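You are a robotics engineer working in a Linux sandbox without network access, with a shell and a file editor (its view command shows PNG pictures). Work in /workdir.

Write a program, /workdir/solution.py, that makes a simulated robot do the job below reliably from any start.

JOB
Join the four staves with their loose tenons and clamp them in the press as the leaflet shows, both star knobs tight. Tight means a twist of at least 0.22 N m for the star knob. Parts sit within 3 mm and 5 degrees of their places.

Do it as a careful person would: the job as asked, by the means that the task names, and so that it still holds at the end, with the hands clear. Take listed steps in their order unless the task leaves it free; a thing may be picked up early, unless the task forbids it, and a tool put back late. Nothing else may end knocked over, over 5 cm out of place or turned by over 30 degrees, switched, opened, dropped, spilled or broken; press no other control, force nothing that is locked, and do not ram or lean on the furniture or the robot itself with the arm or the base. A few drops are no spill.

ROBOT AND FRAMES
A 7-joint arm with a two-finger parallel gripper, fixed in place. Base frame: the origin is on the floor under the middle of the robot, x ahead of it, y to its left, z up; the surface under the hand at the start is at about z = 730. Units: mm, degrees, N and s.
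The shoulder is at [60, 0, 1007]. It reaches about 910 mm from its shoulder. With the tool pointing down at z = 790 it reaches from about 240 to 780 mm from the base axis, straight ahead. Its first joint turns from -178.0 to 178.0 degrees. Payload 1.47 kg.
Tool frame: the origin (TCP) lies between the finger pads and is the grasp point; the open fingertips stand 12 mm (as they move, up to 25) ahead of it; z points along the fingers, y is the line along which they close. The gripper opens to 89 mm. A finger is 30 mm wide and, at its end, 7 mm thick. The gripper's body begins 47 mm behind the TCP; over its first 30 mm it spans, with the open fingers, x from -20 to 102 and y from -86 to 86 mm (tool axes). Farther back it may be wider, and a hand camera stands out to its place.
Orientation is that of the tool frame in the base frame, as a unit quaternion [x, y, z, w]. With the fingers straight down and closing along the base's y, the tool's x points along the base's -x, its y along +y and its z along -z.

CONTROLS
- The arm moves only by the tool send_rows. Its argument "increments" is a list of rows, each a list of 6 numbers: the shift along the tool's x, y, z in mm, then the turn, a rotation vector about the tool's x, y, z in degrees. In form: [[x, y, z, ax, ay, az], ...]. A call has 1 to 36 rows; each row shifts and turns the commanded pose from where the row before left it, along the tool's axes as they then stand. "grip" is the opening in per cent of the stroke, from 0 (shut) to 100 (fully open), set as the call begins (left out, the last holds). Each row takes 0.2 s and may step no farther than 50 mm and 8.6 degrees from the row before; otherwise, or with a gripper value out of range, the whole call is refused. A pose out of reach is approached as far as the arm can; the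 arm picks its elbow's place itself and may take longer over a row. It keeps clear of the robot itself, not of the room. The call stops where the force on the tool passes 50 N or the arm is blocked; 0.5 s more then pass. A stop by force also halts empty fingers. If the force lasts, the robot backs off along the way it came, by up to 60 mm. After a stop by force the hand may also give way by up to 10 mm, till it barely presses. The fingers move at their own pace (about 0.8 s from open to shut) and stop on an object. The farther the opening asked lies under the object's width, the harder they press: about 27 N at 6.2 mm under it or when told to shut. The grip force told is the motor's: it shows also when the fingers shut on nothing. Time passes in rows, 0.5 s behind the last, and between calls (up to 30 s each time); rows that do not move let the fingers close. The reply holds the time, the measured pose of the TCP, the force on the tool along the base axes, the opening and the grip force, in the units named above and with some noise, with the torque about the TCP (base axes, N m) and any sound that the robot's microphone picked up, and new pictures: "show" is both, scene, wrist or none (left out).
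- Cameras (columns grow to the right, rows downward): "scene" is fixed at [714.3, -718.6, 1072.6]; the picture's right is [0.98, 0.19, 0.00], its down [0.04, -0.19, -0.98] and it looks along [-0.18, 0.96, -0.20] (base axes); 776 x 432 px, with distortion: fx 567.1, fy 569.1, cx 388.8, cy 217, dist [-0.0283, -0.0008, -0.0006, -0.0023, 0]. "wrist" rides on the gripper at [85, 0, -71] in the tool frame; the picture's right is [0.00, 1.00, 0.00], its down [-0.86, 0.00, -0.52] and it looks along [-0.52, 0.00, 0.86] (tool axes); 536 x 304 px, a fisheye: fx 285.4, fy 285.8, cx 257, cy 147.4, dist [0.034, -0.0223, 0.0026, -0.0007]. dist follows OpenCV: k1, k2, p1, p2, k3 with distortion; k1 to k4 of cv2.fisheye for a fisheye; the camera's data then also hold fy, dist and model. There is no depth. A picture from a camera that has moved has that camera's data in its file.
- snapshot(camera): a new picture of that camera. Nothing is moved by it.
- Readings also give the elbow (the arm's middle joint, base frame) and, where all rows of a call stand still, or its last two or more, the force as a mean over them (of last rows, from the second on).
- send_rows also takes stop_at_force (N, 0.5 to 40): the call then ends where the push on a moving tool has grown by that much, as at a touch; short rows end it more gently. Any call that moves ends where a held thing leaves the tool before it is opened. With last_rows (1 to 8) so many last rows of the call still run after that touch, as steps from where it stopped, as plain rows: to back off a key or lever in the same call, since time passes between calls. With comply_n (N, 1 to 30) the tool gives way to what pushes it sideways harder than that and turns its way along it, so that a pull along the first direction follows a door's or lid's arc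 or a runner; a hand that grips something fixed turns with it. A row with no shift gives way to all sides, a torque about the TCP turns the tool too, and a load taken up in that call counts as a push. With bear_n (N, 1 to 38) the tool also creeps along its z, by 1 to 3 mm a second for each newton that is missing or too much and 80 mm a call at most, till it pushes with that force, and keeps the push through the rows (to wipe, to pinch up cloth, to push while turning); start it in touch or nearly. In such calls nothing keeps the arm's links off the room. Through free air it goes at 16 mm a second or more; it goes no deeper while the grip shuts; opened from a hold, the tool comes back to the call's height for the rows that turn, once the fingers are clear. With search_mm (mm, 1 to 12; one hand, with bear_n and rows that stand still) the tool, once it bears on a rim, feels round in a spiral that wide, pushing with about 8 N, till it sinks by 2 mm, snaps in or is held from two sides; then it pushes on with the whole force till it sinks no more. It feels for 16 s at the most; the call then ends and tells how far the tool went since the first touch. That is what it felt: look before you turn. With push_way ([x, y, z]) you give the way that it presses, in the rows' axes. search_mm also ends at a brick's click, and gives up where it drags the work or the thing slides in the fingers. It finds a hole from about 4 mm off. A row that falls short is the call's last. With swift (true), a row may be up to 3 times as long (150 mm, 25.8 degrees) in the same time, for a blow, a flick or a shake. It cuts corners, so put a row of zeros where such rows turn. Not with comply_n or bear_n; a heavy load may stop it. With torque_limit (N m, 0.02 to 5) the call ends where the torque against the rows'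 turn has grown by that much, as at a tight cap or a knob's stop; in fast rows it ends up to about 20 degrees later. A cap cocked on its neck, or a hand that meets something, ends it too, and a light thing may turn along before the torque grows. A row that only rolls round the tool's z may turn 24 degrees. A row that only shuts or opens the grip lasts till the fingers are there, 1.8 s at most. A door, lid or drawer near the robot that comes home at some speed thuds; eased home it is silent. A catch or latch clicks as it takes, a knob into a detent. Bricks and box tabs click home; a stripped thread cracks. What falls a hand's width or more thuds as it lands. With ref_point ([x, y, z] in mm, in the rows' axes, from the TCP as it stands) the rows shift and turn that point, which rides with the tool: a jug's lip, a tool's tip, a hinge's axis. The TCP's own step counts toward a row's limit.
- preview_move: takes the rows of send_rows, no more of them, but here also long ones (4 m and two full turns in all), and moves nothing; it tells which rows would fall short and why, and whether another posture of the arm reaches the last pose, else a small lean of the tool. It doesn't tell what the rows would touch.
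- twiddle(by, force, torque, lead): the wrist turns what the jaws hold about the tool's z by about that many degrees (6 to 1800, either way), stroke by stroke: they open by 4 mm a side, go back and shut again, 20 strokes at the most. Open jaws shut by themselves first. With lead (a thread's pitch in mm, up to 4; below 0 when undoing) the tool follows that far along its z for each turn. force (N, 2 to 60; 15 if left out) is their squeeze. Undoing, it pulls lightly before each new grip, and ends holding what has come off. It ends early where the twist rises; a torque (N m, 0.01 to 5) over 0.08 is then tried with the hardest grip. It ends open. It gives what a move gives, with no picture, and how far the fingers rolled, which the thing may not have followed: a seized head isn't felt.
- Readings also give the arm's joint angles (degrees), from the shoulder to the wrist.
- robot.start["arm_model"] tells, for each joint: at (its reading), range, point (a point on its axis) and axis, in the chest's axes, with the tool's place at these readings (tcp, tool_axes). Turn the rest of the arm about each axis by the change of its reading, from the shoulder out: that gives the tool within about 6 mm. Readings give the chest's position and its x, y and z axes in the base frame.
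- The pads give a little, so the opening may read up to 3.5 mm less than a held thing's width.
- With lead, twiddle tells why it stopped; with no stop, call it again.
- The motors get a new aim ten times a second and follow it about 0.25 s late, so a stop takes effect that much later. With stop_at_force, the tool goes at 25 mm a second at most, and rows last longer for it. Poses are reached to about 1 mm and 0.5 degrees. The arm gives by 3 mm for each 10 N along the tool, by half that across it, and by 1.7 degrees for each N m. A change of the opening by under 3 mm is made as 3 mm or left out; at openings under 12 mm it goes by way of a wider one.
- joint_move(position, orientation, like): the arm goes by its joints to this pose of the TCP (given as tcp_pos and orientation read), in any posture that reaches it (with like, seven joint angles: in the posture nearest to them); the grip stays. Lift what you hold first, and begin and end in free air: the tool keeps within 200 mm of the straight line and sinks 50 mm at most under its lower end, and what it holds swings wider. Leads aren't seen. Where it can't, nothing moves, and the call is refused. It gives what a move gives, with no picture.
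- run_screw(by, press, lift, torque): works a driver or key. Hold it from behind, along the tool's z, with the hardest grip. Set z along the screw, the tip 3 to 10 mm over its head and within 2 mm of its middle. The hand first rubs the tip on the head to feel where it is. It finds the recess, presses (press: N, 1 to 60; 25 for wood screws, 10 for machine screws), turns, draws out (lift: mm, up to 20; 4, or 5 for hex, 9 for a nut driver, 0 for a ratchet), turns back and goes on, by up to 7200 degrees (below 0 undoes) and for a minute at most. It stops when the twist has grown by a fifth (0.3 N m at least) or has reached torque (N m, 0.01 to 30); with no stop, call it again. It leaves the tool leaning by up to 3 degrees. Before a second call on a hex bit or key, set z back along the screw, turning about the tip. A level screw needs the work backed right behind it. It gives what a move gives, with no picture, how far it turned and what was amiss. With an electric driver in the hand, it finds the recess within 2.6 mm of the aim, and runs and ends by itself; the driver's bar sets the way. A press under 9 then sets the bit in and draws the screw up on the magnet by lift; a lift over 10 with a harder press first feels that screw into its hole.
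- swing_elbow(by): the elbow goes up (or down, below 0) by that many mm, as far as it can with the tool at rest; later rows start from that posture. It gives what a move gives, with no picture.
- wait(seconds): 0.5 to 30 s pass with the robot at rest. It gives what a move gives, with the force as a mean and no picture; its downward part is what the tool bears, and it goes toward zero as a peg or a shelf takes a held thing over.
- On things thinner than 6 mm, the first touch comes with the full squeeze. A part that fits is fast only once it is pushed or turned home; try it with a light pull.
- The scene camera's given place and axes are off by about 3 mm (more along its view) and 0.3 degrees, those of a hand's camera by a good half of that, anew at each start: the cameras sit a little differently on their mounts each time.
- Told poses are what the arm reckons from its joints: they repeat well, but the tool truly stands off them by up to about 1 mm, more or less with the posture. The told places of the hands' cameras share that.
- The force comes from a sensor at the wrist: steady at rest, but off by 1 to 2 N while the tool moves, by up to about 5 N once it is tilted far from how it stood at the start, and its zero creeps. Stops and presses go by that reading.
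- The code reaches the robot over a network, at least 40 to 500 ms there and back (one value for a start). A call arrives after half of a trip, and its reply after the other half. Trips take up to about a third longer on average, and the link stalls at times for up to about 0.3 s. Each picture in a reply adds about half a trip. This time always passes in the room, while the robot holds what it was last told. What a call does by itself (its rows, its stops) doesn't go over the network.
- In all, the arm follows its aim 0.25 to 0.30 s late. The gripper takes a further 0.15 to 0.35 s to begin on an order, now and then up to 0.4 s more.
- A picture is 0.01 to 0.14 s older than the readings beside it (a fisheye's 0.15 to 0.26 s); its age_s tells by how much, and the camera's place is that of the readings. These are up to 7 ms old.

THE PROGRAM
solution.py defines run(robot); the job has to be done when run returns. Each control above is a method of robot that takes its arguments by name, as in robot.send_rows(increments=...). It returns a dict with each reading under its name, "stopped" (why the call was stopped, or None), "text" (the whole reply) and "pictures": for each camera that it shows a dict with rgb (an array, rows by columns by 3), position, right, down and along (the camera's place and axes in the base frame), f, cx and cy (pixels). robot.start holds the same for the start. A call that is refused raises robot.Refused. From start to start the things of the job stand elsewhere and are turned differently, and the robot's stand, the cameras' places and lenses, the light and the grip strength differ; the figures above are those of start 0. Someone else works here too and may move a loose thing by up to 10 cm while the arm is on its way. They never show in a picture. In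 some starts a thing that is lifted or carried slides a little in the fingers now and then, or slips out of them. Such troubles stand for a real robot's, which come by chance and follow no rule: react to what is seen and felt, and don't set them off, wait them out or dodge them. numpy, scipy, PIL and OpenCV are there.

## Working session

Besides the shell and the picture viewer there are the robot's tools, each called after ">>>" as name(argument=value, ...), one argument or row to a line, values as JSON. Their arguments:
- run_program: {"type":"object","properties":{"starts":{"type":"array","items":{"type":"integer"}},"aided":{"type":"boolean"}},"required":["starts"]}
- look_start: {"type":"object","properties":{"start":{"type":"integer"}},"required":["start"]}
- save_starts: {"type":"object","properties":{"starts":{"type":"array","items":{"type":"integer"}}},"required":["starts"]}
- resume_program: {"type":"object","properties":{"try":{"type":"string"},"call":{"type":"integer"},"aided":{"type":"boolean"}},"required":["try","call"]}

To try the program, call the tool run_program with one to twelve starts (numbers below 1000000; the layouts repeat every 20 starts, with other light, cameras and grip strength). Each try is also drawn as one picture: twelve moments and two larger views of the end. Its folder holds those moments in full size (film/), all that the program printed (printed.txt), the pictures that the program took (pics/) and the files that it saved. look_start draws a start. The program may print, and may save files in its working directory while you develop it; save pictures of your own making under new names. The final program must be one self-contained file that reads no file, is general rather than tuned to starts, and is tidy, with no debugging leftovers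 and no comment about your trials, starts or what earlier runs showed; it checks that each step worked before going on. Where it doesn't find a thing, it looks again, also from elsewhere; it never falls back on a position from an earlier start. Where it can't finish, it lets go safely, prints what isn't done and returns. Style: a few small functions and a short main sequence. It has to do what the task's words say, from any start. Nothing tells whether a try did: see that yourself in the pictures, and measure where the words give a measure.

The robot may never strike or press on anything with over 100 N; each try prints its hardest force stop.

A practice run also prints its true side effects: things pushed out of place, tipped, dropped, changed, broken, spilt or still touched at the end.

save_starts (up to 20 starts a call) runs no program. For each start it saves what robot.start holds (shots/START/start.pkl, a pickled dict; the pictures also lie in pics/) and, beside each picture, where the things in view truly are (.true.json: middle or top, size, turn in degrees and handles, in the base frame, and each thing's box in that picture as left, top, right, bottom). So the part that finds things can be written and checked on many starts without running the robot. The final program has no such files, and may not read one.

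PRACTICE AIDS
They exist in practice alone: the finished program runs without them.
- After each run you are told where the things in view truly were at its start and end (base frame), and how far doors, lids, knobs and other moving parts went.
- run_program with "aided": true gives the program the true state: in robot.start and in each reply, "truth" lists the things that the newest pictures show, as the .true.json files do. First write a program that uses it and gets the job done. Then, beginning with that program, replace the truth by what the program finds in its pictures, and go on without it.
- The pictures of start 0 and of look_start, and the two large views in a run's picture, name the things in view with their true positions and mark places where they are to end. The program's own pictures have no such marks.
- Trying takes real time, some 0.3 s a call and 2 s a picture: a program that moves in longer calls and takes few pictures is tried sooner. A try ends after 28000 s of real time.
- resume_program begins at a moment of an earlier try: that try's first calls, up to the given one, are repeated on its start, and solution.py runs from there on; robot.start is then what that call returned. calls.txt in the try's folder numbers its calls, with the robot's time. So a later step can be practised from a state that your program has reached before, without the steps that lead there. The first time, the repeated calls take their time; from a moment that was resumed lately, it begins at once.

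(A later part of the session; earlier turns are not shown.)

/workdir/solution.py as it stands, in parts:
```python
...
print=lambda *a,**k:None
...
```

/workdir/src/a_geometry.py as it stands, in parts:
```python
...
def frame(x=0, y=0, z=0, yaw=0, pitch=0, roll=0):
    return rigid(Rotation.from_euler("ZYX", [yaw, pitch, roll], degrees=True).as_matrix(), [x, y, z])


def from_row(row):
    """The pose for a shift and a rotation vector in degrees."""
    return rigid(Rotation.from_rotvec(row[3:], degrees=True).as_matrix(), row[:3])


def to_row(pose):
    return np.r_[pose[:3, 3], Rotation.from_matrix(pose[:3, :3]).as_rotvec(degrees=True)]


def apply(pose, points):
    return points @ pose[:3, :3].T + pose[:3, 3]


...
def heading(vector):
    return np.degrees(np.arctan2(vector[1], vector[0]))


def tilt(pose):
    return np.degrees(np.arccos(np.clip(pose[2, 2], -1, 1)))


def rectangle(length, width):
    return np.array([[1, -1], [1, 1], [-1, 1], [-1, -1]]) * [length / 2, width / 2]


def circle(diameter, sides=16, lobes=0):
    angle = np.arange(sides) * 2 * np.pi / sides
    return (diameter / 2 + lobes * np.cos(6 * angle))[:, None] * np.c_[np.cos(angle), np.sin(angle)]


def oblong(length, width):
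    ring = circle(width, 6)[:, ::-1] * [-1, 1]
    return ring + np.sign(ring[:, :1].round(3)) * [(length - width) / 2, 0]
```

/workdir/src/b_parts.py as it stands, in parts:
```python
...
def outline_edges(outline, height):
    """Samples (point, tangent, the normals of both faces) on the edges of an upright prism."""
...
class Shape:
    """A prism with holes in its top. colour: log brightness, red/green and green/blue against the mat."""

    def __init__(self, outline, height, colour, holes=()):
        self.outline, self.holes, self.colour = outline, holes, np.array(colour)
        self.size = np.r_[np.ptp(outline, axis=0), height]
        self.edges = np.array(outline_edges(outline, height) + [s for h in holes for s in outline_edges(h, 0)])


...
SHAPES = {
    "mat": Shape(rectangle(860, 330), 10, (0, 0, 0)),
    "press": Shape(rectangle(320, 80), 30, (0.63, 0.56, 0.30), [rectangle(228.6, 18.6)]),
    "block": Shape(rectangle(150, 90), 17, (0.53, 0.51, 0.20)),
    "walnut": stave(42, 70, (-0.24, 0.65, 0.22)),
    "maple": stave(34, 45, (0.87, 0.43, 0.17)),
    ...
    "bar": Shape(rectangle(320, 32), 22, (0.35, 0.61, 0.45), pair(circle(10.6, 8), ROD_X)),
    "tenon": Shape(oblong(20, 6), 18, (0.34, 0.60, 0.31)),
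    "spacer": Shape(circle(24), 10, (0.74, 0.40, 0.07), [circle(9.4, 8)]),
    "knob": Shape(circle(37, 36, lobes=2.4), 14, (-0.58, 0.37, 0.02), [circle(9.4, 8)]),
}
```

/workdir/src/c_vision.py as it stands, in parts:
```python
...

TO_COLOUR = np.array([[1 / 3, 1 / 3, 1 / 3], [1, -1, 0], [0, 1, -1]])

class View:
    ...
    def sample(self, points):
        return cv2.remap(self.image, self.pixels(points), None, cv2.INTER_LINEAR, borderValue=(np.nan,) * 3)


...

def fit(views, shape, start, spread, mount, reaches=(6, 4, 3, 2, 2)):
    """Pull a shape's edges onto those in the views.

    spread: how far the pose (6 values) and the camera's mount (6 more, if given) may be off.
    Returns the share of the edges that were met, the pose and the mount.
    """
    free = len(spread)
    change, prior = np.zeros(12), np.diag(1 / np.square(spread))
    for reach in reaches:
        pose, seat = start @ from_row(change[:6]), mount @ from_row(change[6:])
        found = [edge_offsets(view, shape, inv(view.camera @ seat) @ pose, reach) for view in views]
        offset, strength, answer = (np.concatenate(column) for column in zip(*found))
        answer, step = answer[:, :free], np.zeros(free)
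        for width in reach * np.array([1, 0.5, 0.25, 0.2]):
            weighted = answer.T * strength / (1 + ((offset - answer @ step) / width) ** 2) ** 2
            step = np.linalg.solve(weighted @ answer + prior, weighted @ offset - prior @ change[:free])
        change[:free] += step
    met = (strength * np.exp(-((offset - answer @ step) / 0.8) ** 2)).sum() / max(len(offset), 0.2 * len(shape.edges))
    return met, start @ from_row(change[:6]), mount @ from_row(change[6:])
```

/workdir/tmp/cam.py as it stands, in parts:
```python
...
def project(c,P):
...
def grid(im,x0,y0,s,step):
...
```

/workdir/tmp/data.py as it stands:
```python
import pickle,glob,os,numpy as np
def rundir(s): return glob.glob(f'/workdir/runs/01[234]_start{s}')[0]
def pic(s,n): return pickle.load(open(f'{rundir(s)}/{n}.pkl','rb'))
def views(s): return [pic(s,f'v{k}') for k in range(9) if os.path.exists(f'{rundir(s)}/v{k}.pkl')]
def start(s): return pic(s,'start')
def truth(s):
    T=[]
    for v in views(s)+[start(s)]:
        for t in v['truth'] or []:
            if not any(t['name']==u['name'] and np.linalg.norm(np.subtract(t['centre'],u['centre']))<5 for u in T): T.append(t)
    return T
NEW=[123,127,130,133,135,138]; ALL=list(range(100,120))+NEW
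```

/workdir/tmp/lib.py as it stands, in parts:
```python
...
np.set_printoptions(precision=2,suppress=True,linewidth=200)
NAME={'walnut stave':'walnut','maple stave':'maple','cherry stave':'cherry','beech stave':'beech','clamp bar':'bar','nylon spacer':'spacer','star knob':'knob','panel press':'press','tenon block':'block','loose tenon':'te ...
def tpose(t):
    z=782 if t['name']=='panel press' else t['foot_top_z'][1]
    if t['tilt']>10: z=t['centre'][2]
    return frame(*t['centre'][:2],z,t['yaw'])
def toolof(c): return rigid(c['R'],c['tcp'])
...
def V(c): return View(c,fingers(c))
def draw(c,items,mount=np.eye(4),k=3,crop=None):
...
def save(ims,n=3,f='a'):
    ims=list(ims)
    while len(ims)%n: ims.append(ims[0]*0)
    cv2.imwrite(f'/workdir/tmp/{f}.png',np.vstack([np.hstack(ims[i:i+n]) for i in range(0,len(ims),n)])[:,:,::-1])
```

```bash
cd /workdir; python - <<'E'
s=open('src/b_parts.py').read()
s=s.replace('''    """A prism with holes in its top. colour: log brightness, red/green and green/blue against the mat."""

    def __init__(self, outline, height, colour, holes=()):
        self.outline, self.holes, self.colour = outline, holes, np.array(colour)
        self.size = np.r_[np.ptp(outline, axis=0), height]
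        self.edges = np.array(outline_edges(outline, height) + [s for h in holes for s in outline_edges(h, 0)])
''','''    """A prism with holes in its top, of which `wall` shows from the side.

    colour: log brightness, log red/green and log green/blue, all against those of the mat.
    """

    def __init__(self, outline, height, colour, holes=(), wall=None):
        self.outline, self.holes, self.colour = outline, holes, np.array(colour)
        self.height, self.wall = height, wall or height
        self.size = np.r_[np.ptp(outline, axis=0), height]
        self.edges = np.array(outline_edges(outline, self.wall) + [s for h in holes for s in outline_edges(h, 0)])
''')
s=s.replace("30, (0.63, 0.56, 0.30), [rectangle(228.6, 18.6)])","42, (0.63, 0.56, 0.30), [rectangle(228.8, 18.8)], wall=30)")
s=s.replace("Shape(oblong(20, 6), 18, (0.34, 0.60, 0.31))","Shape(oblong(20, 6), 30, (0.34, 0.60, 0.31), wall=16)")
s=s.replace("14, (-0.58, 0.37, 0.02), [circle(9.4, 8)])","23, (-0.58, 0.37, 0.02), [circle(9.4, 8)], wall=14)")
open('src/b_parts.py','w').write(s)
E
cat > src/d_find.py <<'E'


def likeness(colours, shape):
    """How well sampled colours match a shape's own, from 0 to 1 (NaN where nothing was seen)."""
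    off = (np.log(colours) @ TO_COLOUR.T - shape.colour) / [0.25, 0.06, 0.06]
    return np.exp(-0.5 * (off ** 2).sum(-1))


def colour_map(views, shape, plane, cells):
    """The likeness over a square of a plane, cells of GRID mm, blended from the nearest views."""
    axis = (np.arange(cells) - cells // 2) * GRID
    points = apply(plane, np.dstack([*np.meshgrid(axis, axis), np.zeros((cells, cells))]))
    total, weights = np.zeros((cells, cells)), np.full((cells, cells), 1e-3)
    for view in views:
        seen = apply(inv(view.camera), points)
        value, weight = likeness(view.sample(seen), shape), (400 / norm(seen, axis=2)) ** 6
        total += np.nan_to_num(value) * weight
        weights += np.isfinite(value) * weight
    return np.float32(total / weights)


def stencil(shape, yaw):
    """A filter that answers to a shape's top face standing out from what lies round it."""
    half = int(norm(shape.size[:2]) / 2 / GRID) + 6
    face = np.zeros((2 * half + 1,) * 2, np.float32)
    outline = shape.outline @ frame(yaw=yaw)[:2, :2].T
    cv2.fillPoly(face, [np.int32(16 * (outline / GRID + half))], 1, shift=4)
    rim = cv2.dilate(face, np.ones((9, 9))) - cv2.dilate(face, np.ones((3, 3)))
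    return face / face.sum() - 0.8 * rim / rim.sum()


def proposals(views, shape, plane, span, count):
    """The likeliest poses of a shape's top face within a square of the plane, best first."""
    cells = int(span / GRID)
    picture = colour_map(views, shape, plane, cells)
    yaws = np.arange(0, 180, 3) if shape.size[0] > 50 else [0]
    answers = np.array([cv2.filter2D(picture, -1, stencil(shape, yaw), borderType=cv2.BORDER_CONSTANT) for yaw in yaws])
    best = answers.max(0)
    for _ in range(count):
        _, score, _, (column, row) = cv2.minMaxLoc(best)
        x, y = (np.array([column, row]) - cells // 2) * GRID
        yield score, plane @ frame(x, y, yaw=yaws[answers[:, row, column].argmax()])
        cv2.circle(best, (column, row), int(0.6 * shape.size[1] / GRID) + 2, 0, -1)
E
sed -i 's/^TO_COLOUR = /GRID = 3\nTO_COLOUR = /' src/c_vision.py
cd tmp; cat > t3.py <<'E'
from lib import *
import time
for s in ALL:
    T=truth(s); vs=[V(c) for c in views(s)]; line=''; t0=time.time()
    for n,sh in SHAPES.items():
        if n=='tenon': continue
        ts=[tpose(t) for t in T if NAME.get(t['name'])==n]
        z=740 if n=='mat' else 738+sh.height
        r=list(proposals(vs,sh,frame(450,100,z),1500,len(ts)+3))
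        d=[min((norm((p-t)[:2,3]) for t in ts),default=-1) for sc,p in r]
        line+=f' {n[:3]} '+' '.join(f'{sc:.2f}/{e:.0f}' for (sc,p),e in zip(r,d) if e<16 )+f' (F{max([sc for (sc,p),e in zip(r,d) if e>=16],default=0):.2f})'
    print(s,line.replace('0.','.'),round(time.time()-t0,1))
E
python t3.py
```

```text
100  mat .43/-1 .27/-1 .25/-1 (F.00) pre  (F.48) blo .60/2 (F.46) wal  (F.56) map .69/4 .61/14 (F.63) che .61/7 .56/13 (F.54) bee .69/4 (F.62) bar .66/5 (F.61) spa  (F.71) kno .56/5 (F.36) 23.0
101  mat .46/-1 .28/-1 .28/-1 (F.00) pre .47/4 (F.36) blo .71/4 (F.50) wal .53/3 (F.50) map .54/7 .49/11 (F.47) che .66/6 .60/10 (F.57) bee .67/6 .62/13 (F.62) bar .61/4 (F.56) spa  (F.67) kno .53/5 .49/2 (F.41) 22.5
102  mat .37/-1 .29/-1 .20/-1 (F.00) pre .42/5 (F.43) blo .66/6 (F.53) wal .61/6 .56/14 (F.56) map .77/3 (F.69) che .60/6 (F.56) bee .72/2 (F.67) bar .68/3 (F.62) spa  (F.71) kno .51/5 .51/4 (F.37) 23.9
103  mat .41/-1 .30/-1 .23/-1 (F.00) pre .46/6 (F.44) blo .65/4 (F.56) wal .53/6 .46/12 (F.49) map .67/5 (F.61) che .68/9 .63/11 (F.62) bee .64/4 .59/14 (F.62) bar .64/3 (F.58) spa  (F.71) kno .53/3 .40/2 (F.37) 21.3
104  mat .33/8 (F.24) pre  (F.54) blo .60/5 (F.50) wal .68/8 .63/13 (F.62) map .75/5 .67/14 (F.66) che .58/7 .54/15 (F.52) bee .71/5 (F.65) bar .67/4 (F.61) spa .65/4 (F.75) kno .47/5 (F.45) 22.8
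105  mat .42/-1 .29/-1 .25/-1 (F.00) pre .51/2 (F.47) blo .72/4 (F.54) wal .57/3 (F.55) map .74/3 (F.66) che .57/6 .55/12 (F.50) bee .71/2 .64/15 (F.63) bar .58/4 (F.53) spa  (F.66) kno .54/2 .44/4 (F.54) 22.9
106  mat .39/-1 .30/-1 .21/-1 (F.00) pre .47/1 (F.41) blo .71/2 (F.51) wal .65/6 .60/15 (F.56) map .71/4 .67/13 (F.64) che .55/4 .50/13 (F.50) bee .76/4 (F.67) bar .61/2 (F.55) spa  (F.65) kno .54/4 .49/4 (F.38) 21.5
107  mat .44/-1 .27/-1 .25/-1 (F.00) pre .40/4 (F.38) blo .61/2 (F.45) wal .52/2 (F.46) map .65/2 .60/13 (F.58) che .57/4 .51/15 (F.49) bee .65/2 .60/16 (F.58) bar .51/3 (F.47) spa  (F.64) kno .56/3 (F.37) 20.7
108  mat .36/-1 .25/-1 .21/-1 (F.00) pre .44/2 (F.46) blo .60/5 (F.44) wal .62/3 .58/16 (F.55) map .82/3 .75/14 (F.74) che .51/5 .45/15 (F.47) bee .75/2 (F.70) bar .68/3 (F.62) spa .55/4 (F.69) kno .49/5 .44/6 (F.47) 18.1
109  mat .41/5 (F.25) pre .41/4 (F.51) blo .65/4 (F.44) wal .41/4 (F.47) map .74/4 .67/14 (F.66) che .69/6 .64/14 (F.62) bee .67/3 (F.61) bar .76/2 (F.70) spa  (F.71) kno .58/1 .50/2 (F.39) 19.8
110  mat .39/-1 .24/-1 .23/-1 (F.00) pre .45/1 (F.40) blo .61/3 (F.45) wal .52/2 .47/15 (F.48) map .41/4 .36/11 (F.37) che .46/4 (F.42) bee .65/5 .60/12 (F.59) bar .58/2 (F.53) spa  (F.65) kno .50/2 .37/11 (F.39) 22.1
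111  mat .41/-1 .30/-1 .28/-1 (F.00) pre .44/4 (F.42) blo .70/4 (F.49) wal .61/5 (F.55) map .74/3 (F.66) che .58/7 (F.54) bee .73/7 .69/11 (F.65) bar .55/1 (F.51) spa  (F.68) kno .60/3 (F.38) 16.8
112  mat .40/-1 .29/-1 .22/-1 (F.00) pre .36/3 (F.30) blo .46/4 (F.45) wal .44/4 .39/14 (F.39) map .62/1 (F.56) che .44/4 (F.40) bee .56/2 (F.51) bar .49/3 (F.46) spa  (F.58) kno .48/1 .43/2 (F.38) 17.5
113  mat .37/-1 .29/-1 .20/-1 (F.00) pre .47/5 (F.46) blo .71/4 (F.52) wal .69/5 .63/12 (F.61) map .83/1 .74/16 (F.75) che .68/7 .63/13 (F.62) bee .81/3 .75/14 (F.73) bar .73/2 (F.67) spa .63/2 (F.73) kno .53/5 (F.41) 21.2
114  mat .28/-1 .23/-1 .16/-1 (F.00) pre .32/2 (F.28) blo .47/3 (F.39) wal .34/6 .32/10 (F.31) map .42/1 (F.39) che .30/6 .29/10 (F.27) bee .39/2 (F.39) bar .62/3 (F.58) spa .43/5 (F.45) kno .52/2 .51/3 (F.40) 29.2
115  mat .41/3 (F.27) pre .41/5 (F.31) blo .69/6 (F.54) wal .49/7 .45/11 (F.42) map .66/4 (F.60) che .56/7 .51/14 (F.48) bee .67/4 (F.61) bar .60/4 (F.55) spa .58/4 (F.58) kno .47/6 (F.33) 19.9
116  mat .41/4 (F.27) pre .43/2 (F.35) blo .72/3 (F.48) wal .60/6 .54/11 (F.54) map .75/2 .67/15 (F.68) che .67/2 (F.61) bee .70/3 (F.64) bar .69/4 (F.63) spa  (F.75) kno .55/2 .55/5 (F.34) 21.4
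117  mat .35/-1 .27/-1 .18/-1 (F.00) pre  (F.51) blo .68/2 (F.49) wal .71/5 .64/16 (F.64) map .80/1 (F.73) che .66/8 (F.61) bee .75/3 .68/16 (F.69) bar .66/2 (F.60) spa  (F.75) kno .55/4 .52/4 (F.40) 22.3
118  mat .38/4 (F.29) pre .44/2 (F.47) blo .66/2 (F.54) wal .70/4 .65/14 (F.64) map .80/3 .73/14 (F.73) che .64/7 .58/13 (F.57) bee .76/2 (F.70) bar .63/3 (F.58) spa  (F.70) kno .52/1 .37/4 (F.44) 24.2
119  mat .41/5 (F.29) pre .34/7 (F.38) blo .48/-1 .47/-1 .43/-1 (F.00) wal .66/4 (F.61) map .62/4 .56/16 (F.55) che .48/6 (F.46) bee .63/6 (F.58) bar .53/2 (F.50) spa  (F.71) kno .56/8 .48/6 (F.33) 22.3
123  mat .42/-1 .31/-1 .22/-1 (F.00) pre .50/2 (F.49) blo .69/2 (F.53) wal .62/0 (F.58) map .70/4 .63/15 (F.62) che .69/5 .66/11 (F.62) bee .68/4 .61/11 (F.61) bar .61/3 (F.56) spa  (F.70) kno .49/4 (F.42) 22.0
127  mat .43/-1 .27/-1 .24/-1 (F.00) pre .51/2 (F.41) blo .69/4 (F.52) wal .37/2 (F.35) map .74/2 (F.68) che .59/6 .56/10 (F.53) bee .76/8 .72/9 (F.68) bar .53/2 (F.49) spa  (F.68) kno .47/4 (F.44) 21.7
130  mat .40/-1 .25/-1 .24/-1 (F.00) pre .40/1 (F.33) blo .54/3 (F.43) wal .47/2 .42/13 (F.42) map .50/1 (F.45) che .35/1 .32/15 .32/15 (F.32) bee .56/3 .53/12 (F.52) bar .57/1 (F.54) spa  (F.59) kno .54/2 (F.51) 20.6
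133  mat .36/-1 .28/-1 .20/-1 (F.00) pre .47/3 (F.49) blo .71/3 (F.54) wal .71/3 .65/14 (F.65) map .86/2 (F.78) che .67/1 (F.62) bee .83/1 (F.76) bar .67/4 (F.61) spa .62/2 (F.72) kno  (F.52) 15.3
135  mat .41/-1 .26/-1 .24/-1 (F.00) pre .41/1 (F.37) blo .71/2 (F.45) wal .62/2 .57/15 (F.56) map .68/3 .63/14 (F.62) che .69/6 .63/14 (F.59) bee .74/1 (F.69) bar .60/3 (F.55) spa  (F.73) kno .50/2 (F.54) 21.1
138  mat .41/-1 .29/-1 .23/-1 (F.00) pre .43/4 (F.44) blo .75/5 (F.48) wal .46/4 .42/14 (F.41) map .57/1 (F.52) che .49/4 .43/14 (F.45) bee .62/3 .57/14 (F.56) bar .58/3 (F.53) spa .50/4 (F.55) kno .52/3 .40/5 (F.42) 19.8
```

```bash
cd /workdir; cat > src/d_find.py <<'E'


def likeness(colours, shape):
    """How well sampled colours match a shape's own, from 0 to 1 (NaN where nothing was seen)."""
    off = (np.log(colours) @ TO_COLOUR.T - shape.colour) / np.float32([0.25, 0.06, 0.06])
    return np.exp(-0.5 * np.einsum("...i,...i", off, off))


def colour_map(views, shape, points):
    """The likeness at a grid of points, blended from the views, the nearest counting most."""
    total, weights = 0, 1e-3
    for view in views:
        seen = np.float32(apply(inv(view.camera), points))
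        value, weight = likeness(view.sample(seen), shape), (400 / norm(seen, axis=-1)) ** 6
        total, weights = total + np.nan_to_num(value) * weight, weights + np.isfinite(value) * weight
    return np.float32(total / weights)


def stand_out(picture, outline):
    """How far a face of this outline (in cells) would stand out from its surroundings, at each cell."""
    half = int(np.abs(outline).max()) + 7
    face = np.zeros((2 * half + 1,) * 2, np.float32)
    cv2.fillPoly(face, [np.int32(16 * (outline + half))], 1, shift=4)
    rim = cv2.dilate(face, np.ones((9, 9))) - cv2.dilate(face, np.ones((3, 3)))
    inside, around = (cv2.filter2D(picture, -1, k / k.sum(), borderType=cv2.BORDER_CONSTANT) for k in (face, rim))
    return inside * (1 - around) ** 2


def proposals(views, shape, plane, span, count, cell=3):
    """The likeliest poses of a shape's top face within a rectangle of a plane, best first."""
    xs, ys = (np.arange(-side / 2, side / 2, cell) for side in span)
    picture = colour_map(views, shape, apply(plane, np.dstack(np.meshgrid(xs, ys, [0]))))
    yaws = np.arange(0, 180, 3) if shape.size[0] > 50 else [0]
    answers = np.array([stand_out(picture, shape.outline @ frame(yaw=-yaw)[:2, :2] / cell) for yaw in yaws])
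    best = answers.max(0)
    for _ in range(count):
        score, (column, row) = cv2.minMaxLoc(best)[1::2]
        yield score, plane @ frame(xs[column], ys[row], yaw=yaws[answers[:, row, column].argmax()])
        cv2.circle(best, (column, row), int(min(shape.size[1], 40) / cell), 0, -1)
E
sed -i 's/^GRID = 3$//; s/^TO_COLOUR = np.array/TO_COLOUR = np.float32/' src/c_vision.py; sed -i 's/np.array(colour)/np.float32(colour)/' src/b_parts.py
cd tmp; cat > t3.py <<'E'
from lib import *
import time
for s in ALL:
    T=truth(s); vs=[V(c) for c in views(s)]; line=''; t0=time.time()
    pr=tpose([t for t in T if t['name']=='panel press'][0]); mat0=pr@frame(0,-50,-42)
    sc,mat=next(proposals(vs,SHAPES['mat'],frame(300,0,740),(1600,2000),1,cell=10))
    if (mat[:3,1]@mat[:3,3])<0: mat=mat@frame(yaw=180)
    e0=to_row(inv(mat0)@mat)[[0,1,5]]
    met,mat,_=fit(vs,SHAPES['mat'],mat,[20,20,3,.01,.01,3],np.eye(4),(16,10,6,4,3,2))
    line+=f'{met:.2f} {to_row(inv(mat0)@mat)[[0,1,2,5]].round(1)}'
    for n,sh in SHAPES.items():
        if n not in('press','spacer','knob'): continue
        ts=[tpose(t) for t in T if NAME.get(t['name'])==n]
        r=list(proposals(vs,sh,mat@frame(0,90,sh.height-4),(1200,660),len(ts)+2))
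        d=[min((norm((p-t)[:2,3]) for t in ts),default=-1) for sc,p in r]
        line+=f' | {n[:3]} '+' '.join(f'{sc:.2f}/{e:.0f}' if e<16 else f'({sc:.2f} {(inv(mat)@p)[0,3]:.0f},{(inv(mat)@p)[1,3]:.0f})' for (sc,p),e in zip(r,d))
    print(s,line.replace('0.','.'),round(time.time()-t0,1))
E
python t3.py
```

```text
100 .52 [-3.4  1.4 -1.7  .2] | pre (.41 -507,-39) (.39 -510,-78) (.35 -507,12) | spa (.61 -45,198) (.54 -96,195) (.53 -144,195) .51/4 | kno .58/5 .28/10 (.17 -309,-222) (.16 -366,-213) 2.5
101 .44 [ 2.  -1.9 -2.4 -.2] | pre .46/5 (.38 42,48) (.36 -36,48) | spa (.57 -57,198) .57/4 (.56 -156,198) (.51 -111,195) | kno .55/3 .51/3 (.21 18,-237) (.20 300,-207) 2.6
102 .46 [ 2.6 -3.2 -2.2 -. ] | pre .43/6 (.35 39,51) (.34 -39,51) | spa (.61 -39,201) .57/3 (.55 -138,201) (.53 -93,201) | kno .53/4 .52/5 (.19 -258,-222) (.18 36,-210) 2.7
103 .24 [  2.9 -13.   -.9   2. ] | pre .45/7 (.37 45,57) (.36 -474,60) | spa (.61 -57,204) (.52 -156,210) .51/2 (.49 -297,216) | kno .52/3 .41/3 (.25 357,-213) (.24 468,-219) 2.6
104 .41 [-2.7 -4.4 -1.4  . ] | pre .43/6 (.37 -498,-78) (.36 42,51) | spa (.66 -36,195) .66/3 (.55 -87,195) .54/5 | kno .47/3 .34/1 (.23 -39,-213) (.19 57,-225) 2.7
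105 .37 [-3.1  .9  3.8 -.6] | pre .50/4 (.41 42,48) (.38 -36,48) | spa .56/11 (.56 -24,201) (.54 -75,198) (.53 -123,195) | kno .53/3 .42/4 (.24 306,-210) (.24 30,-222) 2.6
106 .49 [-.5 -1.8  .1  .1] | pre .46/1 (.38 39,48) (.36 -39,48) | spa (.55 -66,207) (.54 -168,204) (.53 -120,204) .53/3 | kno .54/4 .48/3 (.20 108,-213) (.19 -333,-231) 2.3
107 .56 [ 1.4  1.3 -4.1  . ] | pre .40/5 (.34 -36,48) (.32 42,48) | spa .56/2 (.51 -72,195) (.48 -171,195) (.47 -324,198) | kno .58/2 (.33 399,-225) .33/4 (.24 435,-207) 1.8
108 .55 [-2.2  .6 -1.9  .3] | pre .45/3 (.37 -504,-75) (.37 42,51) | spa (.62 -69,198) .55/3 (.54 -168,198) (.53 -123,198) | kno .49/3 .45/3 (.28 39,-207) (.20 153,-219) 1.7
109 .44 [ 1.7 -2.2 -.6  .1] | pre .41/5 (.34 -42,48) (.33 42,48) | spa .55/2 (.54 -348,201) .54/2 (.48 -429,405) | kno .59/2 .50/2 (.24 57,-222) (.23 -42,-216) 2.2
110 .22 [ -.1 -12.6   8.9   1.8] | pre .43/3 (.36 45,60) (.35 -36,63) | spa (.57 -36,216) .48/1 .48/4 (.48 -90,216) | kno .49/4 (.36 327,219) (.31 9,-201) (.24 -471,-222) 2.4
111 .45 [ .2 -1.9 -3.3  .1] | pre .44/4 (.37 42,48) (.36 -501,123) | spa (.58 -66,207) .56/1 .55/2 (.54 -168,201) | kno .60/2 (.26 114,-210) .26/9 (.23 180,-219) 1.9
112 .41 [ .7 -3.3  5.2 -. ] | pre .36/2 (.31 -42,51) (.29 -507,-75) | spa (.51 -120,201) (.50 -78,201) (.49 -21,204) (.46 -270,201) | kno .47/2 .43/1 (.37 186,-219) (.33 60,-216) 1.8
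113 .59 [-3.5 -.2 -2.5  .1] | pre .48/4 (.41 42,51) (.36 -42,51) | spa .64/1 (.62 -84,198) .57/1 (.56 -138,198) | kno .53/3 .34/1 (.26 144,-210) (.19 -156,-204) 1.7
114 .27 [-2.  -8.8 -1.6 -1.2] | pre .32/2 (.27 555,-3) (.27 -42,57) | spa .46/2 (.39 -498,213) (.37 -558,405) (.35 -240,405) | kno .53/3 .51/3 (.32 291,-222) (.22 249,-225) 1.8
115 .40 [-3.7 -2.5 -.2  .3] | pre .41/2 (.34 -39,51) (.33 45,51) | spa .59/5 .53/3 (.52 -180,204) (.49 -417,405) | kno .48/5 (.21 -9,-213) (.19 -111,-222) (.18 105,-222) 1.7
116 .35 [-3.4  3.8  .4 -.3] | pre .44/4 (.38 42,48) (.33 84,48) | spa .62/2 (.62 -66,186) .60/1 (.56 -165,186) | kno .55/3 .55/5 (.22 96,-213) (.17 -267,-219) 1.9
117 .60 [-1.5 -.6 -5.3  .1] | pre .42/1 (.35 45,51) (.32 -36,48) | spa (.60 -63,195) .60/2 .56/1 (.55 -162,195) | kno .58/2 .54/3 (.21 96,-210) (.16 -219,-222) 1.7
118 .52 [-1.5  .2 -2.1  .1] | pre .43/2 (.35 42,48) (.35 -36,48) | spa (.62 -96,189) (.60 -195,189) (.54 -147,189) .48/2 | kno .53/0 .38/3 (.23 42,-210) (.17 -270,-225) 2.2
119 .51 [-1.9 -1.6 -4.1  .2] | pre (.35 -504,-42) .35/4 (.34 -507,-81) | spa (.60 -48,204) (.54 -99,201) (.53 -147,201) (.52 -288,195) | kno .55/2 .50/3 (.20 -90,-219) (.19 -153,-216) 2.6
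123 .26 [ 3.7 1.4  5.3 -1.6] | pre .47/3 (.39 39,42) (.37 -42,39) | spa (.58 -72,180) (.56 -174,177) (.52 -126,177) .51/5 | kno .47/4 .26/6 (.21 471,-204) (.19 -102,360) 2.5
127 .52 [-2.  -.4 -.5  .3] | pre .51/2 (.42 39,48) (.38 -39,48) | spa (.57 -72,195) .54/3 (.52 -174,195) (.51 -126,195) | kno .49/2 .37/7 (.25 132,-231) (.22 168,-234) 2.1
130 .67 [ .8 -.1  3.1 -.1] | pre .40/2 (.34 -39,51) (.32 39,51) | spa .55/3 (.51 -42,210) (.48 -441,207) .46/2 | kno .54/1 (.45 153,-210) (.44 105,-213) (.44 21,-201) 1.4
133 .54 [-1.   2.1 -2.6  .1] | pre .47/3 (.39 42,51) (.36 -39,48) | spa .63/3 (.63 -87,198) (.57 -141,198) (.56 -189,198) | kno .39/1 .38/3 (.23 294,-231) (.23 258,-225) 1.4
135 .62 [-.4  1.7 -3.9  . ] | pre .42/3 (.34 -498,-45) (.34 39,48) | spa (.65 -81,207) .61/3 (.57 -183,204) (.56 -135,204) | kno .52/3 .32/8 (.25 -171,-219) (.25 105,-207) 1.3
138 .53 [-2.3  1.7  .1  .2] | pre .43/3 (.35 39,51) (.34 -39,51) | spa (.53 -96,189) (.52 -198,189) (.51 -150,189) .50/7 | kno .52/2 .41/3 (.22 141,-222) (.22 -90,-222) 1.4
```

```bash
cd /workdir; python - <<'E'
s=open('src/c_vision.py').read()
s=s.replace("def fit(views, shape, start, spread, mount, reaches=(6, 4, 3, 2, 2)):","def fit(views, shape, start, spread, reaches=(6, 4, 3, 2, 2)):")
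s=s.replace("start @ from_row(change[:6]), mount @ from_row(change[6:])","start @ from_row(change[:6]), from_row(change[6:])").replace("pose, seat =","pose, mount =").replace("view.camera @ seat","view.camera @ mount")
s=s.replace("Returns the share of the edges that were met, the pose and the mount.","Returns the share of the edges that were met, the pose and the mount's correction.")
open('src/c_vision.py','w').write(s)
E
cd tmp; cat >> lib.py <<'E'
_M={}
def mountof(s):
    if s not in _M:
        P0=tpose([t for t in truth(s) if t['name']=='panel press'][0])
        vs=[V(pic(s,n)) for n in('c00','c01','c02','c10','c11','c12')] if s in NEW else [V(c) for c in views(s)]
        _M[s]=fit(vs,SHAPES['press'],P0,[5,5,2,.01,.01,2,2,2,2,.2,.2,.2] if s in NEW else [.7,.7,.5,.01,.01,.1,2,2,2,.2,.2,.2],(8,6,4,3,2,2,2))[2]
    return _M[s]
def VM(s,c):
    v=V(c); v.camera=v.camera@mountof(s); return v
E
cat > t4.py <<'E'
from lib import *
import time
rng=np.random.default_rng(0); ims=[]
for s in NEW:
    T=pic(s,'T'); sv=views(s)
    for i,t in enumerate(T):
        n=NAME.get(t['name'])
        if n not in('knob','spacer'): continue
        sh=SHAPES[n]; c=np.array(t['centre']); near=sorted(sv,key=lambda v:norm(v['position']-c))[:2]
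        cs=[pic(s,f'{n}{i}a')]+near; vs=[VM(s,x) for x in cs]
        x,y=c[:2]+rng.uniform(-3,3,2); H=[]
        ph=(0,20,40) if n=='knob' else (0,)
        for z in (730,740):
            for p in ph: H.append(frame(x,y,z+sh.height,p))
        for d in range(0,360,30):
            for tl in ((45,) if n=='knob' else (40,90)):
                for p in ((0,30) if n=='knob' else (0,)): H.append(frame(x,y,744 if n=='knob' else 742,d,tl)@frame(z=sh.height/2,yaw=p))
        t0=time.time(); r=[fit(vs,sh,h,[4,4,2,*([6,6] if tilt(h)>5 else [.1,.1]),10],(5,4,3,2,2)) for h in H]
        r.sort(key=lambda x:-x[0]); b=r[0][1]; ax=b[:3,2]
        alt=[x[0] for x in r if abs(x[1][:3,2]@ax)<.93][0]
        print(s,n,t['tilt'],f'met {r[0][0]:.2f} alt {alt:.2f} tilt {tilt(b):.0f} dir {heading(ax):.0f} err',apply(b,np.array([0,0,-sh.height/2]))-c,f"yaw {(heading(b[:3,0])-t['yaw']+30)%60-30:.0f}" if n=='knob' else '',round(time.time()-t0,1))
        if t['tilt']>5: ims+=[draw(x,[(sh,b)],mountof(s),k=5,crop=260) for x in cs]
save(ims,6)
E
python t4.py
```

```text
123 spacer 0 met 0.67 alt 0.57 tilt 0 dir 5 err [ 1.11 -1.15 -1.59]  0.3
123 spacer 0 met 0.70 alt 0.62 tilt 0 dir 166 err [ 1.73 -0.99  0.5 ]  0.3
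123 knob 0 met 0.65 alt 0.33 tilt 0 dir -151 err [ 1.33 -0.96 -0.84] yaw -0 0.4
123 knob 44 met 0.53 alt 0.38 tilt 44 dir -172 err [ 1.03 -0.63 -1.73] yaw -1 0.4
127 spacer 0 met 0.72 alt 0.61 tilt 0 dir -33 err [ 1.18 -0.02  0.34]  0.3
127 spacer 0 met 0.76 alt 0.62 tilt 0 dir -163 err [ 1.17 -0.26  0.46]  0.3
127 knob 0 met 0.71 alt 0.35 tilt 0 dir -113 err [ 1.3  -0.25 -0.31] yaw -0 0.4
127 knob 45 met 0.54 alt 0.39 tilt 48 dir 127 err [ 2.19 -0.68  2.29] yaw 6 0.4
130 spacer 38 met 0.77 alt 0.52 tilt 38 dir 179 err [-0.84  0.22  0.54]  0.2
130 spacer 0 met 0.75 alt 0.58 tilt 0 dir 116 err [-0.86 -0.16  0.83]  0.2
130 knob 0 met 0.72 alt 0.50 tilt 0 dir -0 err [-0.98 -0.15  0.77] yaw 0 0.3
130 knob 0 met 0.74 alt 0.64 tilt 0 dir -11 err [ 0.38 -0.71  0.83] yaw 0 0.3
133 spacer 0 met 0.62 alt 0.58 tilt 0 dir -29 err [0.05 1.18 0.63]  0.2
133 spacer 0 met 0.63 alt 0.56 tilt 0 dir 90 err [0.41 1.45 0.88]  0.2
133 knob 45 met 0.39 alt 0.35 tilt 49 dir -141 err [ 0.33  0.58 -1.25] yaw 11 0.3
133 knob 0 met 0.56 alt 0.32 tilt 0 dir -179 err [-0.16  1.44 -2.31] yaw 1 0.3
135 spacer 0 met 0.71 alt 0.62 tilt 0 dir -164 err [-0.09  0.82 -0.16]  0.3
135 spacer 0 met 0.74 alt 0.55 tilt 0 dir 107 err [-0.38  0.72  0.48]  0.3
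135 knob 39 met 0.51 alt 0.39 tilt 46 dir 60 err [-1.55  0.11  1.37] yaw -1 0.3
135 knob 0 met 0.68 alt 0.35 tilt 0 dir 36 err [-0.33  1.32 -2.33] yaw 0 0.4
138 spacer 90 met 0.78 alt 0.40 tilt 89 dir -135 err [0.21 1.43 0.23]  0.2
138 spacer 0 met 0.73 alt 0.66 tilt 0 dir -165 err [-0.08  2.33  0.84]  0.2
138 knob 0 met 0.68 alt 0.39 tilt 0 dir -144 err [-0.06  1.03 -0.88] yaw -1 0.4
138 knob 0 met 0.74 alt 0.36 tilt 0 dir -111 err [0.42 1.8  0.11] yaw -0 0.3
```

View /workdir/tmp/a.png

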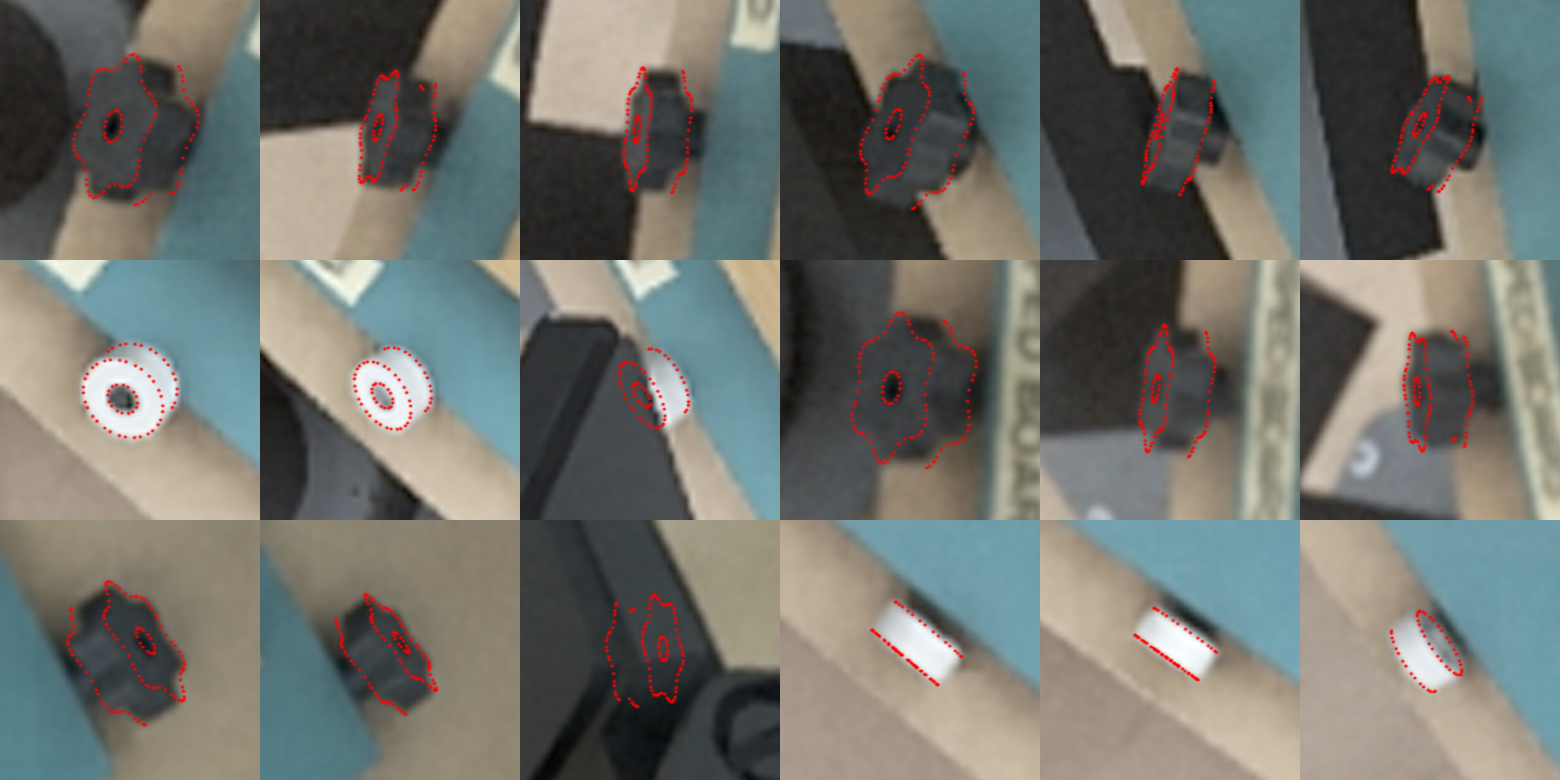

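```bash
cd /workdir/tmp
cat > t5.py <<'E'
from lib import *
from cam import project,grid
ims=[]
for n in ('g0','g1','g2','g3','g4','g5'):
    c=pickle.load(open(f'/workdir/runs/004_start10/{n}.pkl','rb')); T=toolof(c); d=inv(T)@np.r_[c['position'],1]; print(n,d,c['opening'])
    k=5; U,W=np.meshgrid(np.arange(-50,50,1/k),np.arange(-60,40,1/k)); 
    Q=np.stack([U,U*0+np.sign(d[1])*(c['opening']/2+7),W],-1) if abs(d[1])>abs(d[0]) else np.stack([U*0,U,W],-1)
    m=project(c,apply(T,Q)).astype(np.float32); im=cv2.remap(c['rgb'],m[...,0],m[...,1],cv2.INTER_CUBIC); im=(255*(im/255)**.5).astype(np.uint8); ims.append(grid(im,-50,-60,k,10))
for n in ('w0','w1','w3'):
    c=pickle.load(open(f'/workdir/runs/004_start10/{n}.pkl','rb')); T=toolof(c)
    Q=np.stack([U,U*0+(c['opening']/2),W],-1)
    m=project(c,apply(T,Q)).astype(np.float32); im=cv2.remap(c['rgb'],m[...,0],m[...,1],cv2.INTER_CUBIC); im=(255*(im/255)**.5).astype(np.uint8); ims.append(grid(im,-50,-60,k,10))
save(ims[:3]+ims[-3:])
E
python t5.py
```

```text
g0 [   3.61  470.33 -231.54    1.  ] 88.9
g1 [   3.07  470.85 -230.24    1.  ] 0.0
g2 [-468.78   40.64 -232.77    1.  ] 0.0
g3 [-468.75   40.78 -232.77    1.  ] 30.0
g4 [-468.75   40.78 -232.77    1.  ] 49.9
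g5 [-468.75   40.78 -232.77    1.  ] 88.9
```

View /workdir/tmp/a.png

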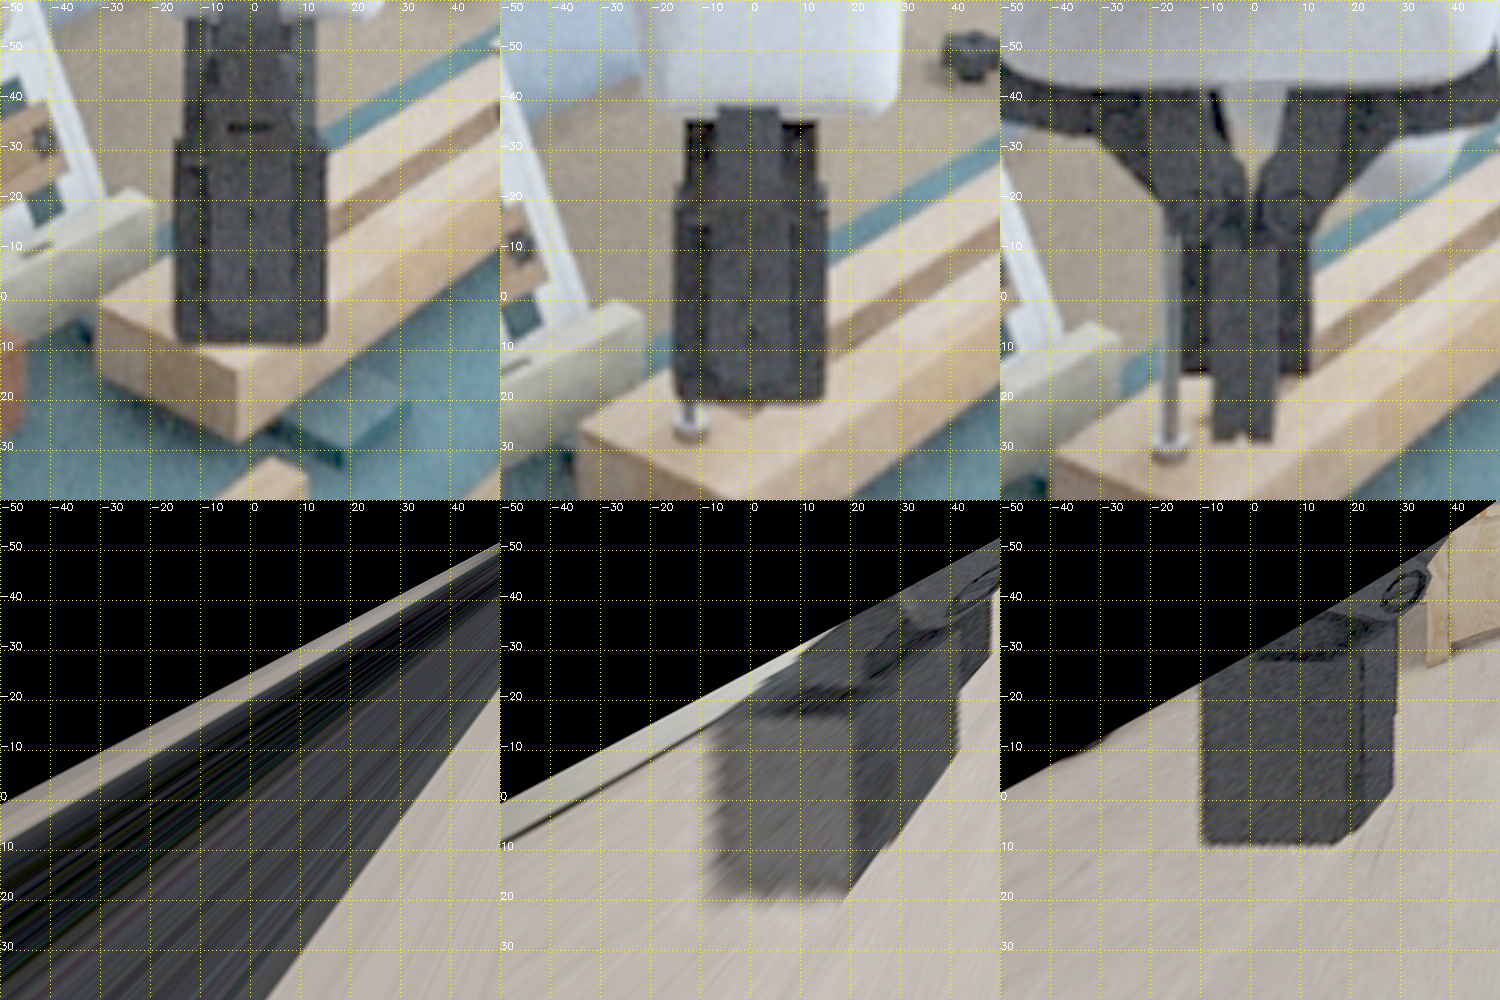

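```bash
cd /workdir; python - <<'E'
import pickle,numpy as np
for s in (100,101,107,110,119):
    import glob; st=pickle.load(open(glob.glob(f'runs/01[23]_start{s}')[0]+'/start.pkl','rb')); print(st['tcp_pos'],st['joint angles'])
print(st['arm_model']); print(st.keys())
import sys; sys.path.insert(0,'tmp')
from data import *
for s in range(100,120):
    T=truth(s); st=start(s); p=st['tcp_pos']; print(s,round(np.degrees(np.arctan2(p[1],p[0]-60))),round(p[2]),[ (t['size'],t['tilt'],t['foot_top_z'],t['yaw']) for t in T if 'leaf' in t['name']],end='; ')
E
```

```text
[450.1, 159.7, 1037.7] [96.6, -28.2, -61.0, 116.0, -24.8, 79.6, -136.5]
[396.6, 358.1, 1082.2] [45.4, 2.6, 1.4, 95.0, -0.1, 82.4, -133.2]
[447.8, 291.6, 1031.5] [34.5, 1.1, 2.5, 105.0, 0.0, 73.8, -143.0]
[429.7, -316.9, 1065.7] [-39.0, 1.5, -1.6, 99.0, 0.1, 79.6, 139.4]
[463.2, 16.9, 1016.1] [82.9, -41.4, -61.8, 121.4, -36.1, 82.8, -146.4]
{'at': [82.91, -41.4, -61.83, 121.41, -36.09, 82.75, -146.39], 'range': [[-175.0, 175.0], [-116.0, 118.0], [-175.0, 175.0], [-3.0, 181.0], [-175.0, 175.0], [-95.0, 178.0], [-175.0, 175.0]], 'point': [[60.0, 0.0, 0.0], [60.0, 0.0, 0.0], [36.1, -192.3, 219.8], [84.3, -179.6, 236.2], [399.1, -25.1, 255.8], [399.1, -25.1, 255.8], [462.6, 16.9, 158.9]], 'axis': [[0.0, 0.0, 1.0], [-0.9924, 0.1234, 0.0], [-0.0816, -0.6563, 0.7501], [-0.387, 0.7144, 0.583], [0.8264, 0.5491, -0.1244], [-0.5536, 0.8328, -0.0018], [0.0025, -0.0005, -1.0]], 'slides': [False, False, False, False, False, False, False], 'tcp': [463.0, 16.9, 9.1], 'tool_axes': [[-1.0, -0.0002, -0.0025], [-0.0002, 1.0, -0.0005], [0.0025, -0.0005, -1.0]]}
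dict_keys(['stopped', 'text', 'time', 'tcp_pos', 'orientation', 'ft_force', 'moment', 'opening', 'finger_force', 'joint angles', 'elbow', 'chest position', 'chest axes', 'truth', 'pictures', 'arm_model'])
100 22 1038 []; 101 47 1082 [([420.0, 193.0, 265.0], 0, [730.0, 995.0], -91.0)]; 102 71 1045 []; 103 71 1047 []; 104 24 1094 []; 105 40 1056 [([420.0, 193.0, 265.0], 0, [730.0, 995.0], -89.0)]; 106 56 1078 [([420.0, 193.0, 265.0], 0, [730.0, 995.0], -89.0)]; 107 37 1032 []; 108 76 1030 [([420.0, 193.0, 265.0], 0, [730.0, 995.0], -46.0)]; 109 68 1068 []; 110 -41 1066 [([420.0, 193.0, 265.0], 0, [730.0, 995.0], -89.0)]; 111 19 995 [([420.0, 193.0, 265.0], 0, [730.0, 995.0], -89.0)]; 112 37 1000 [([420.0, 193.0, 265.0], 0, [730.0, 995.0], -90.0)]; 113 46 1021 []; 114 49 1001 [([420.0, 193.0, 265.0], 0, [730.0, 995.0], -90.0)]; 115 29 1047 []; 116 80 1073 []; 117 101 1105 []; 118 17 1054 []; 119 2 1016 []; 
```

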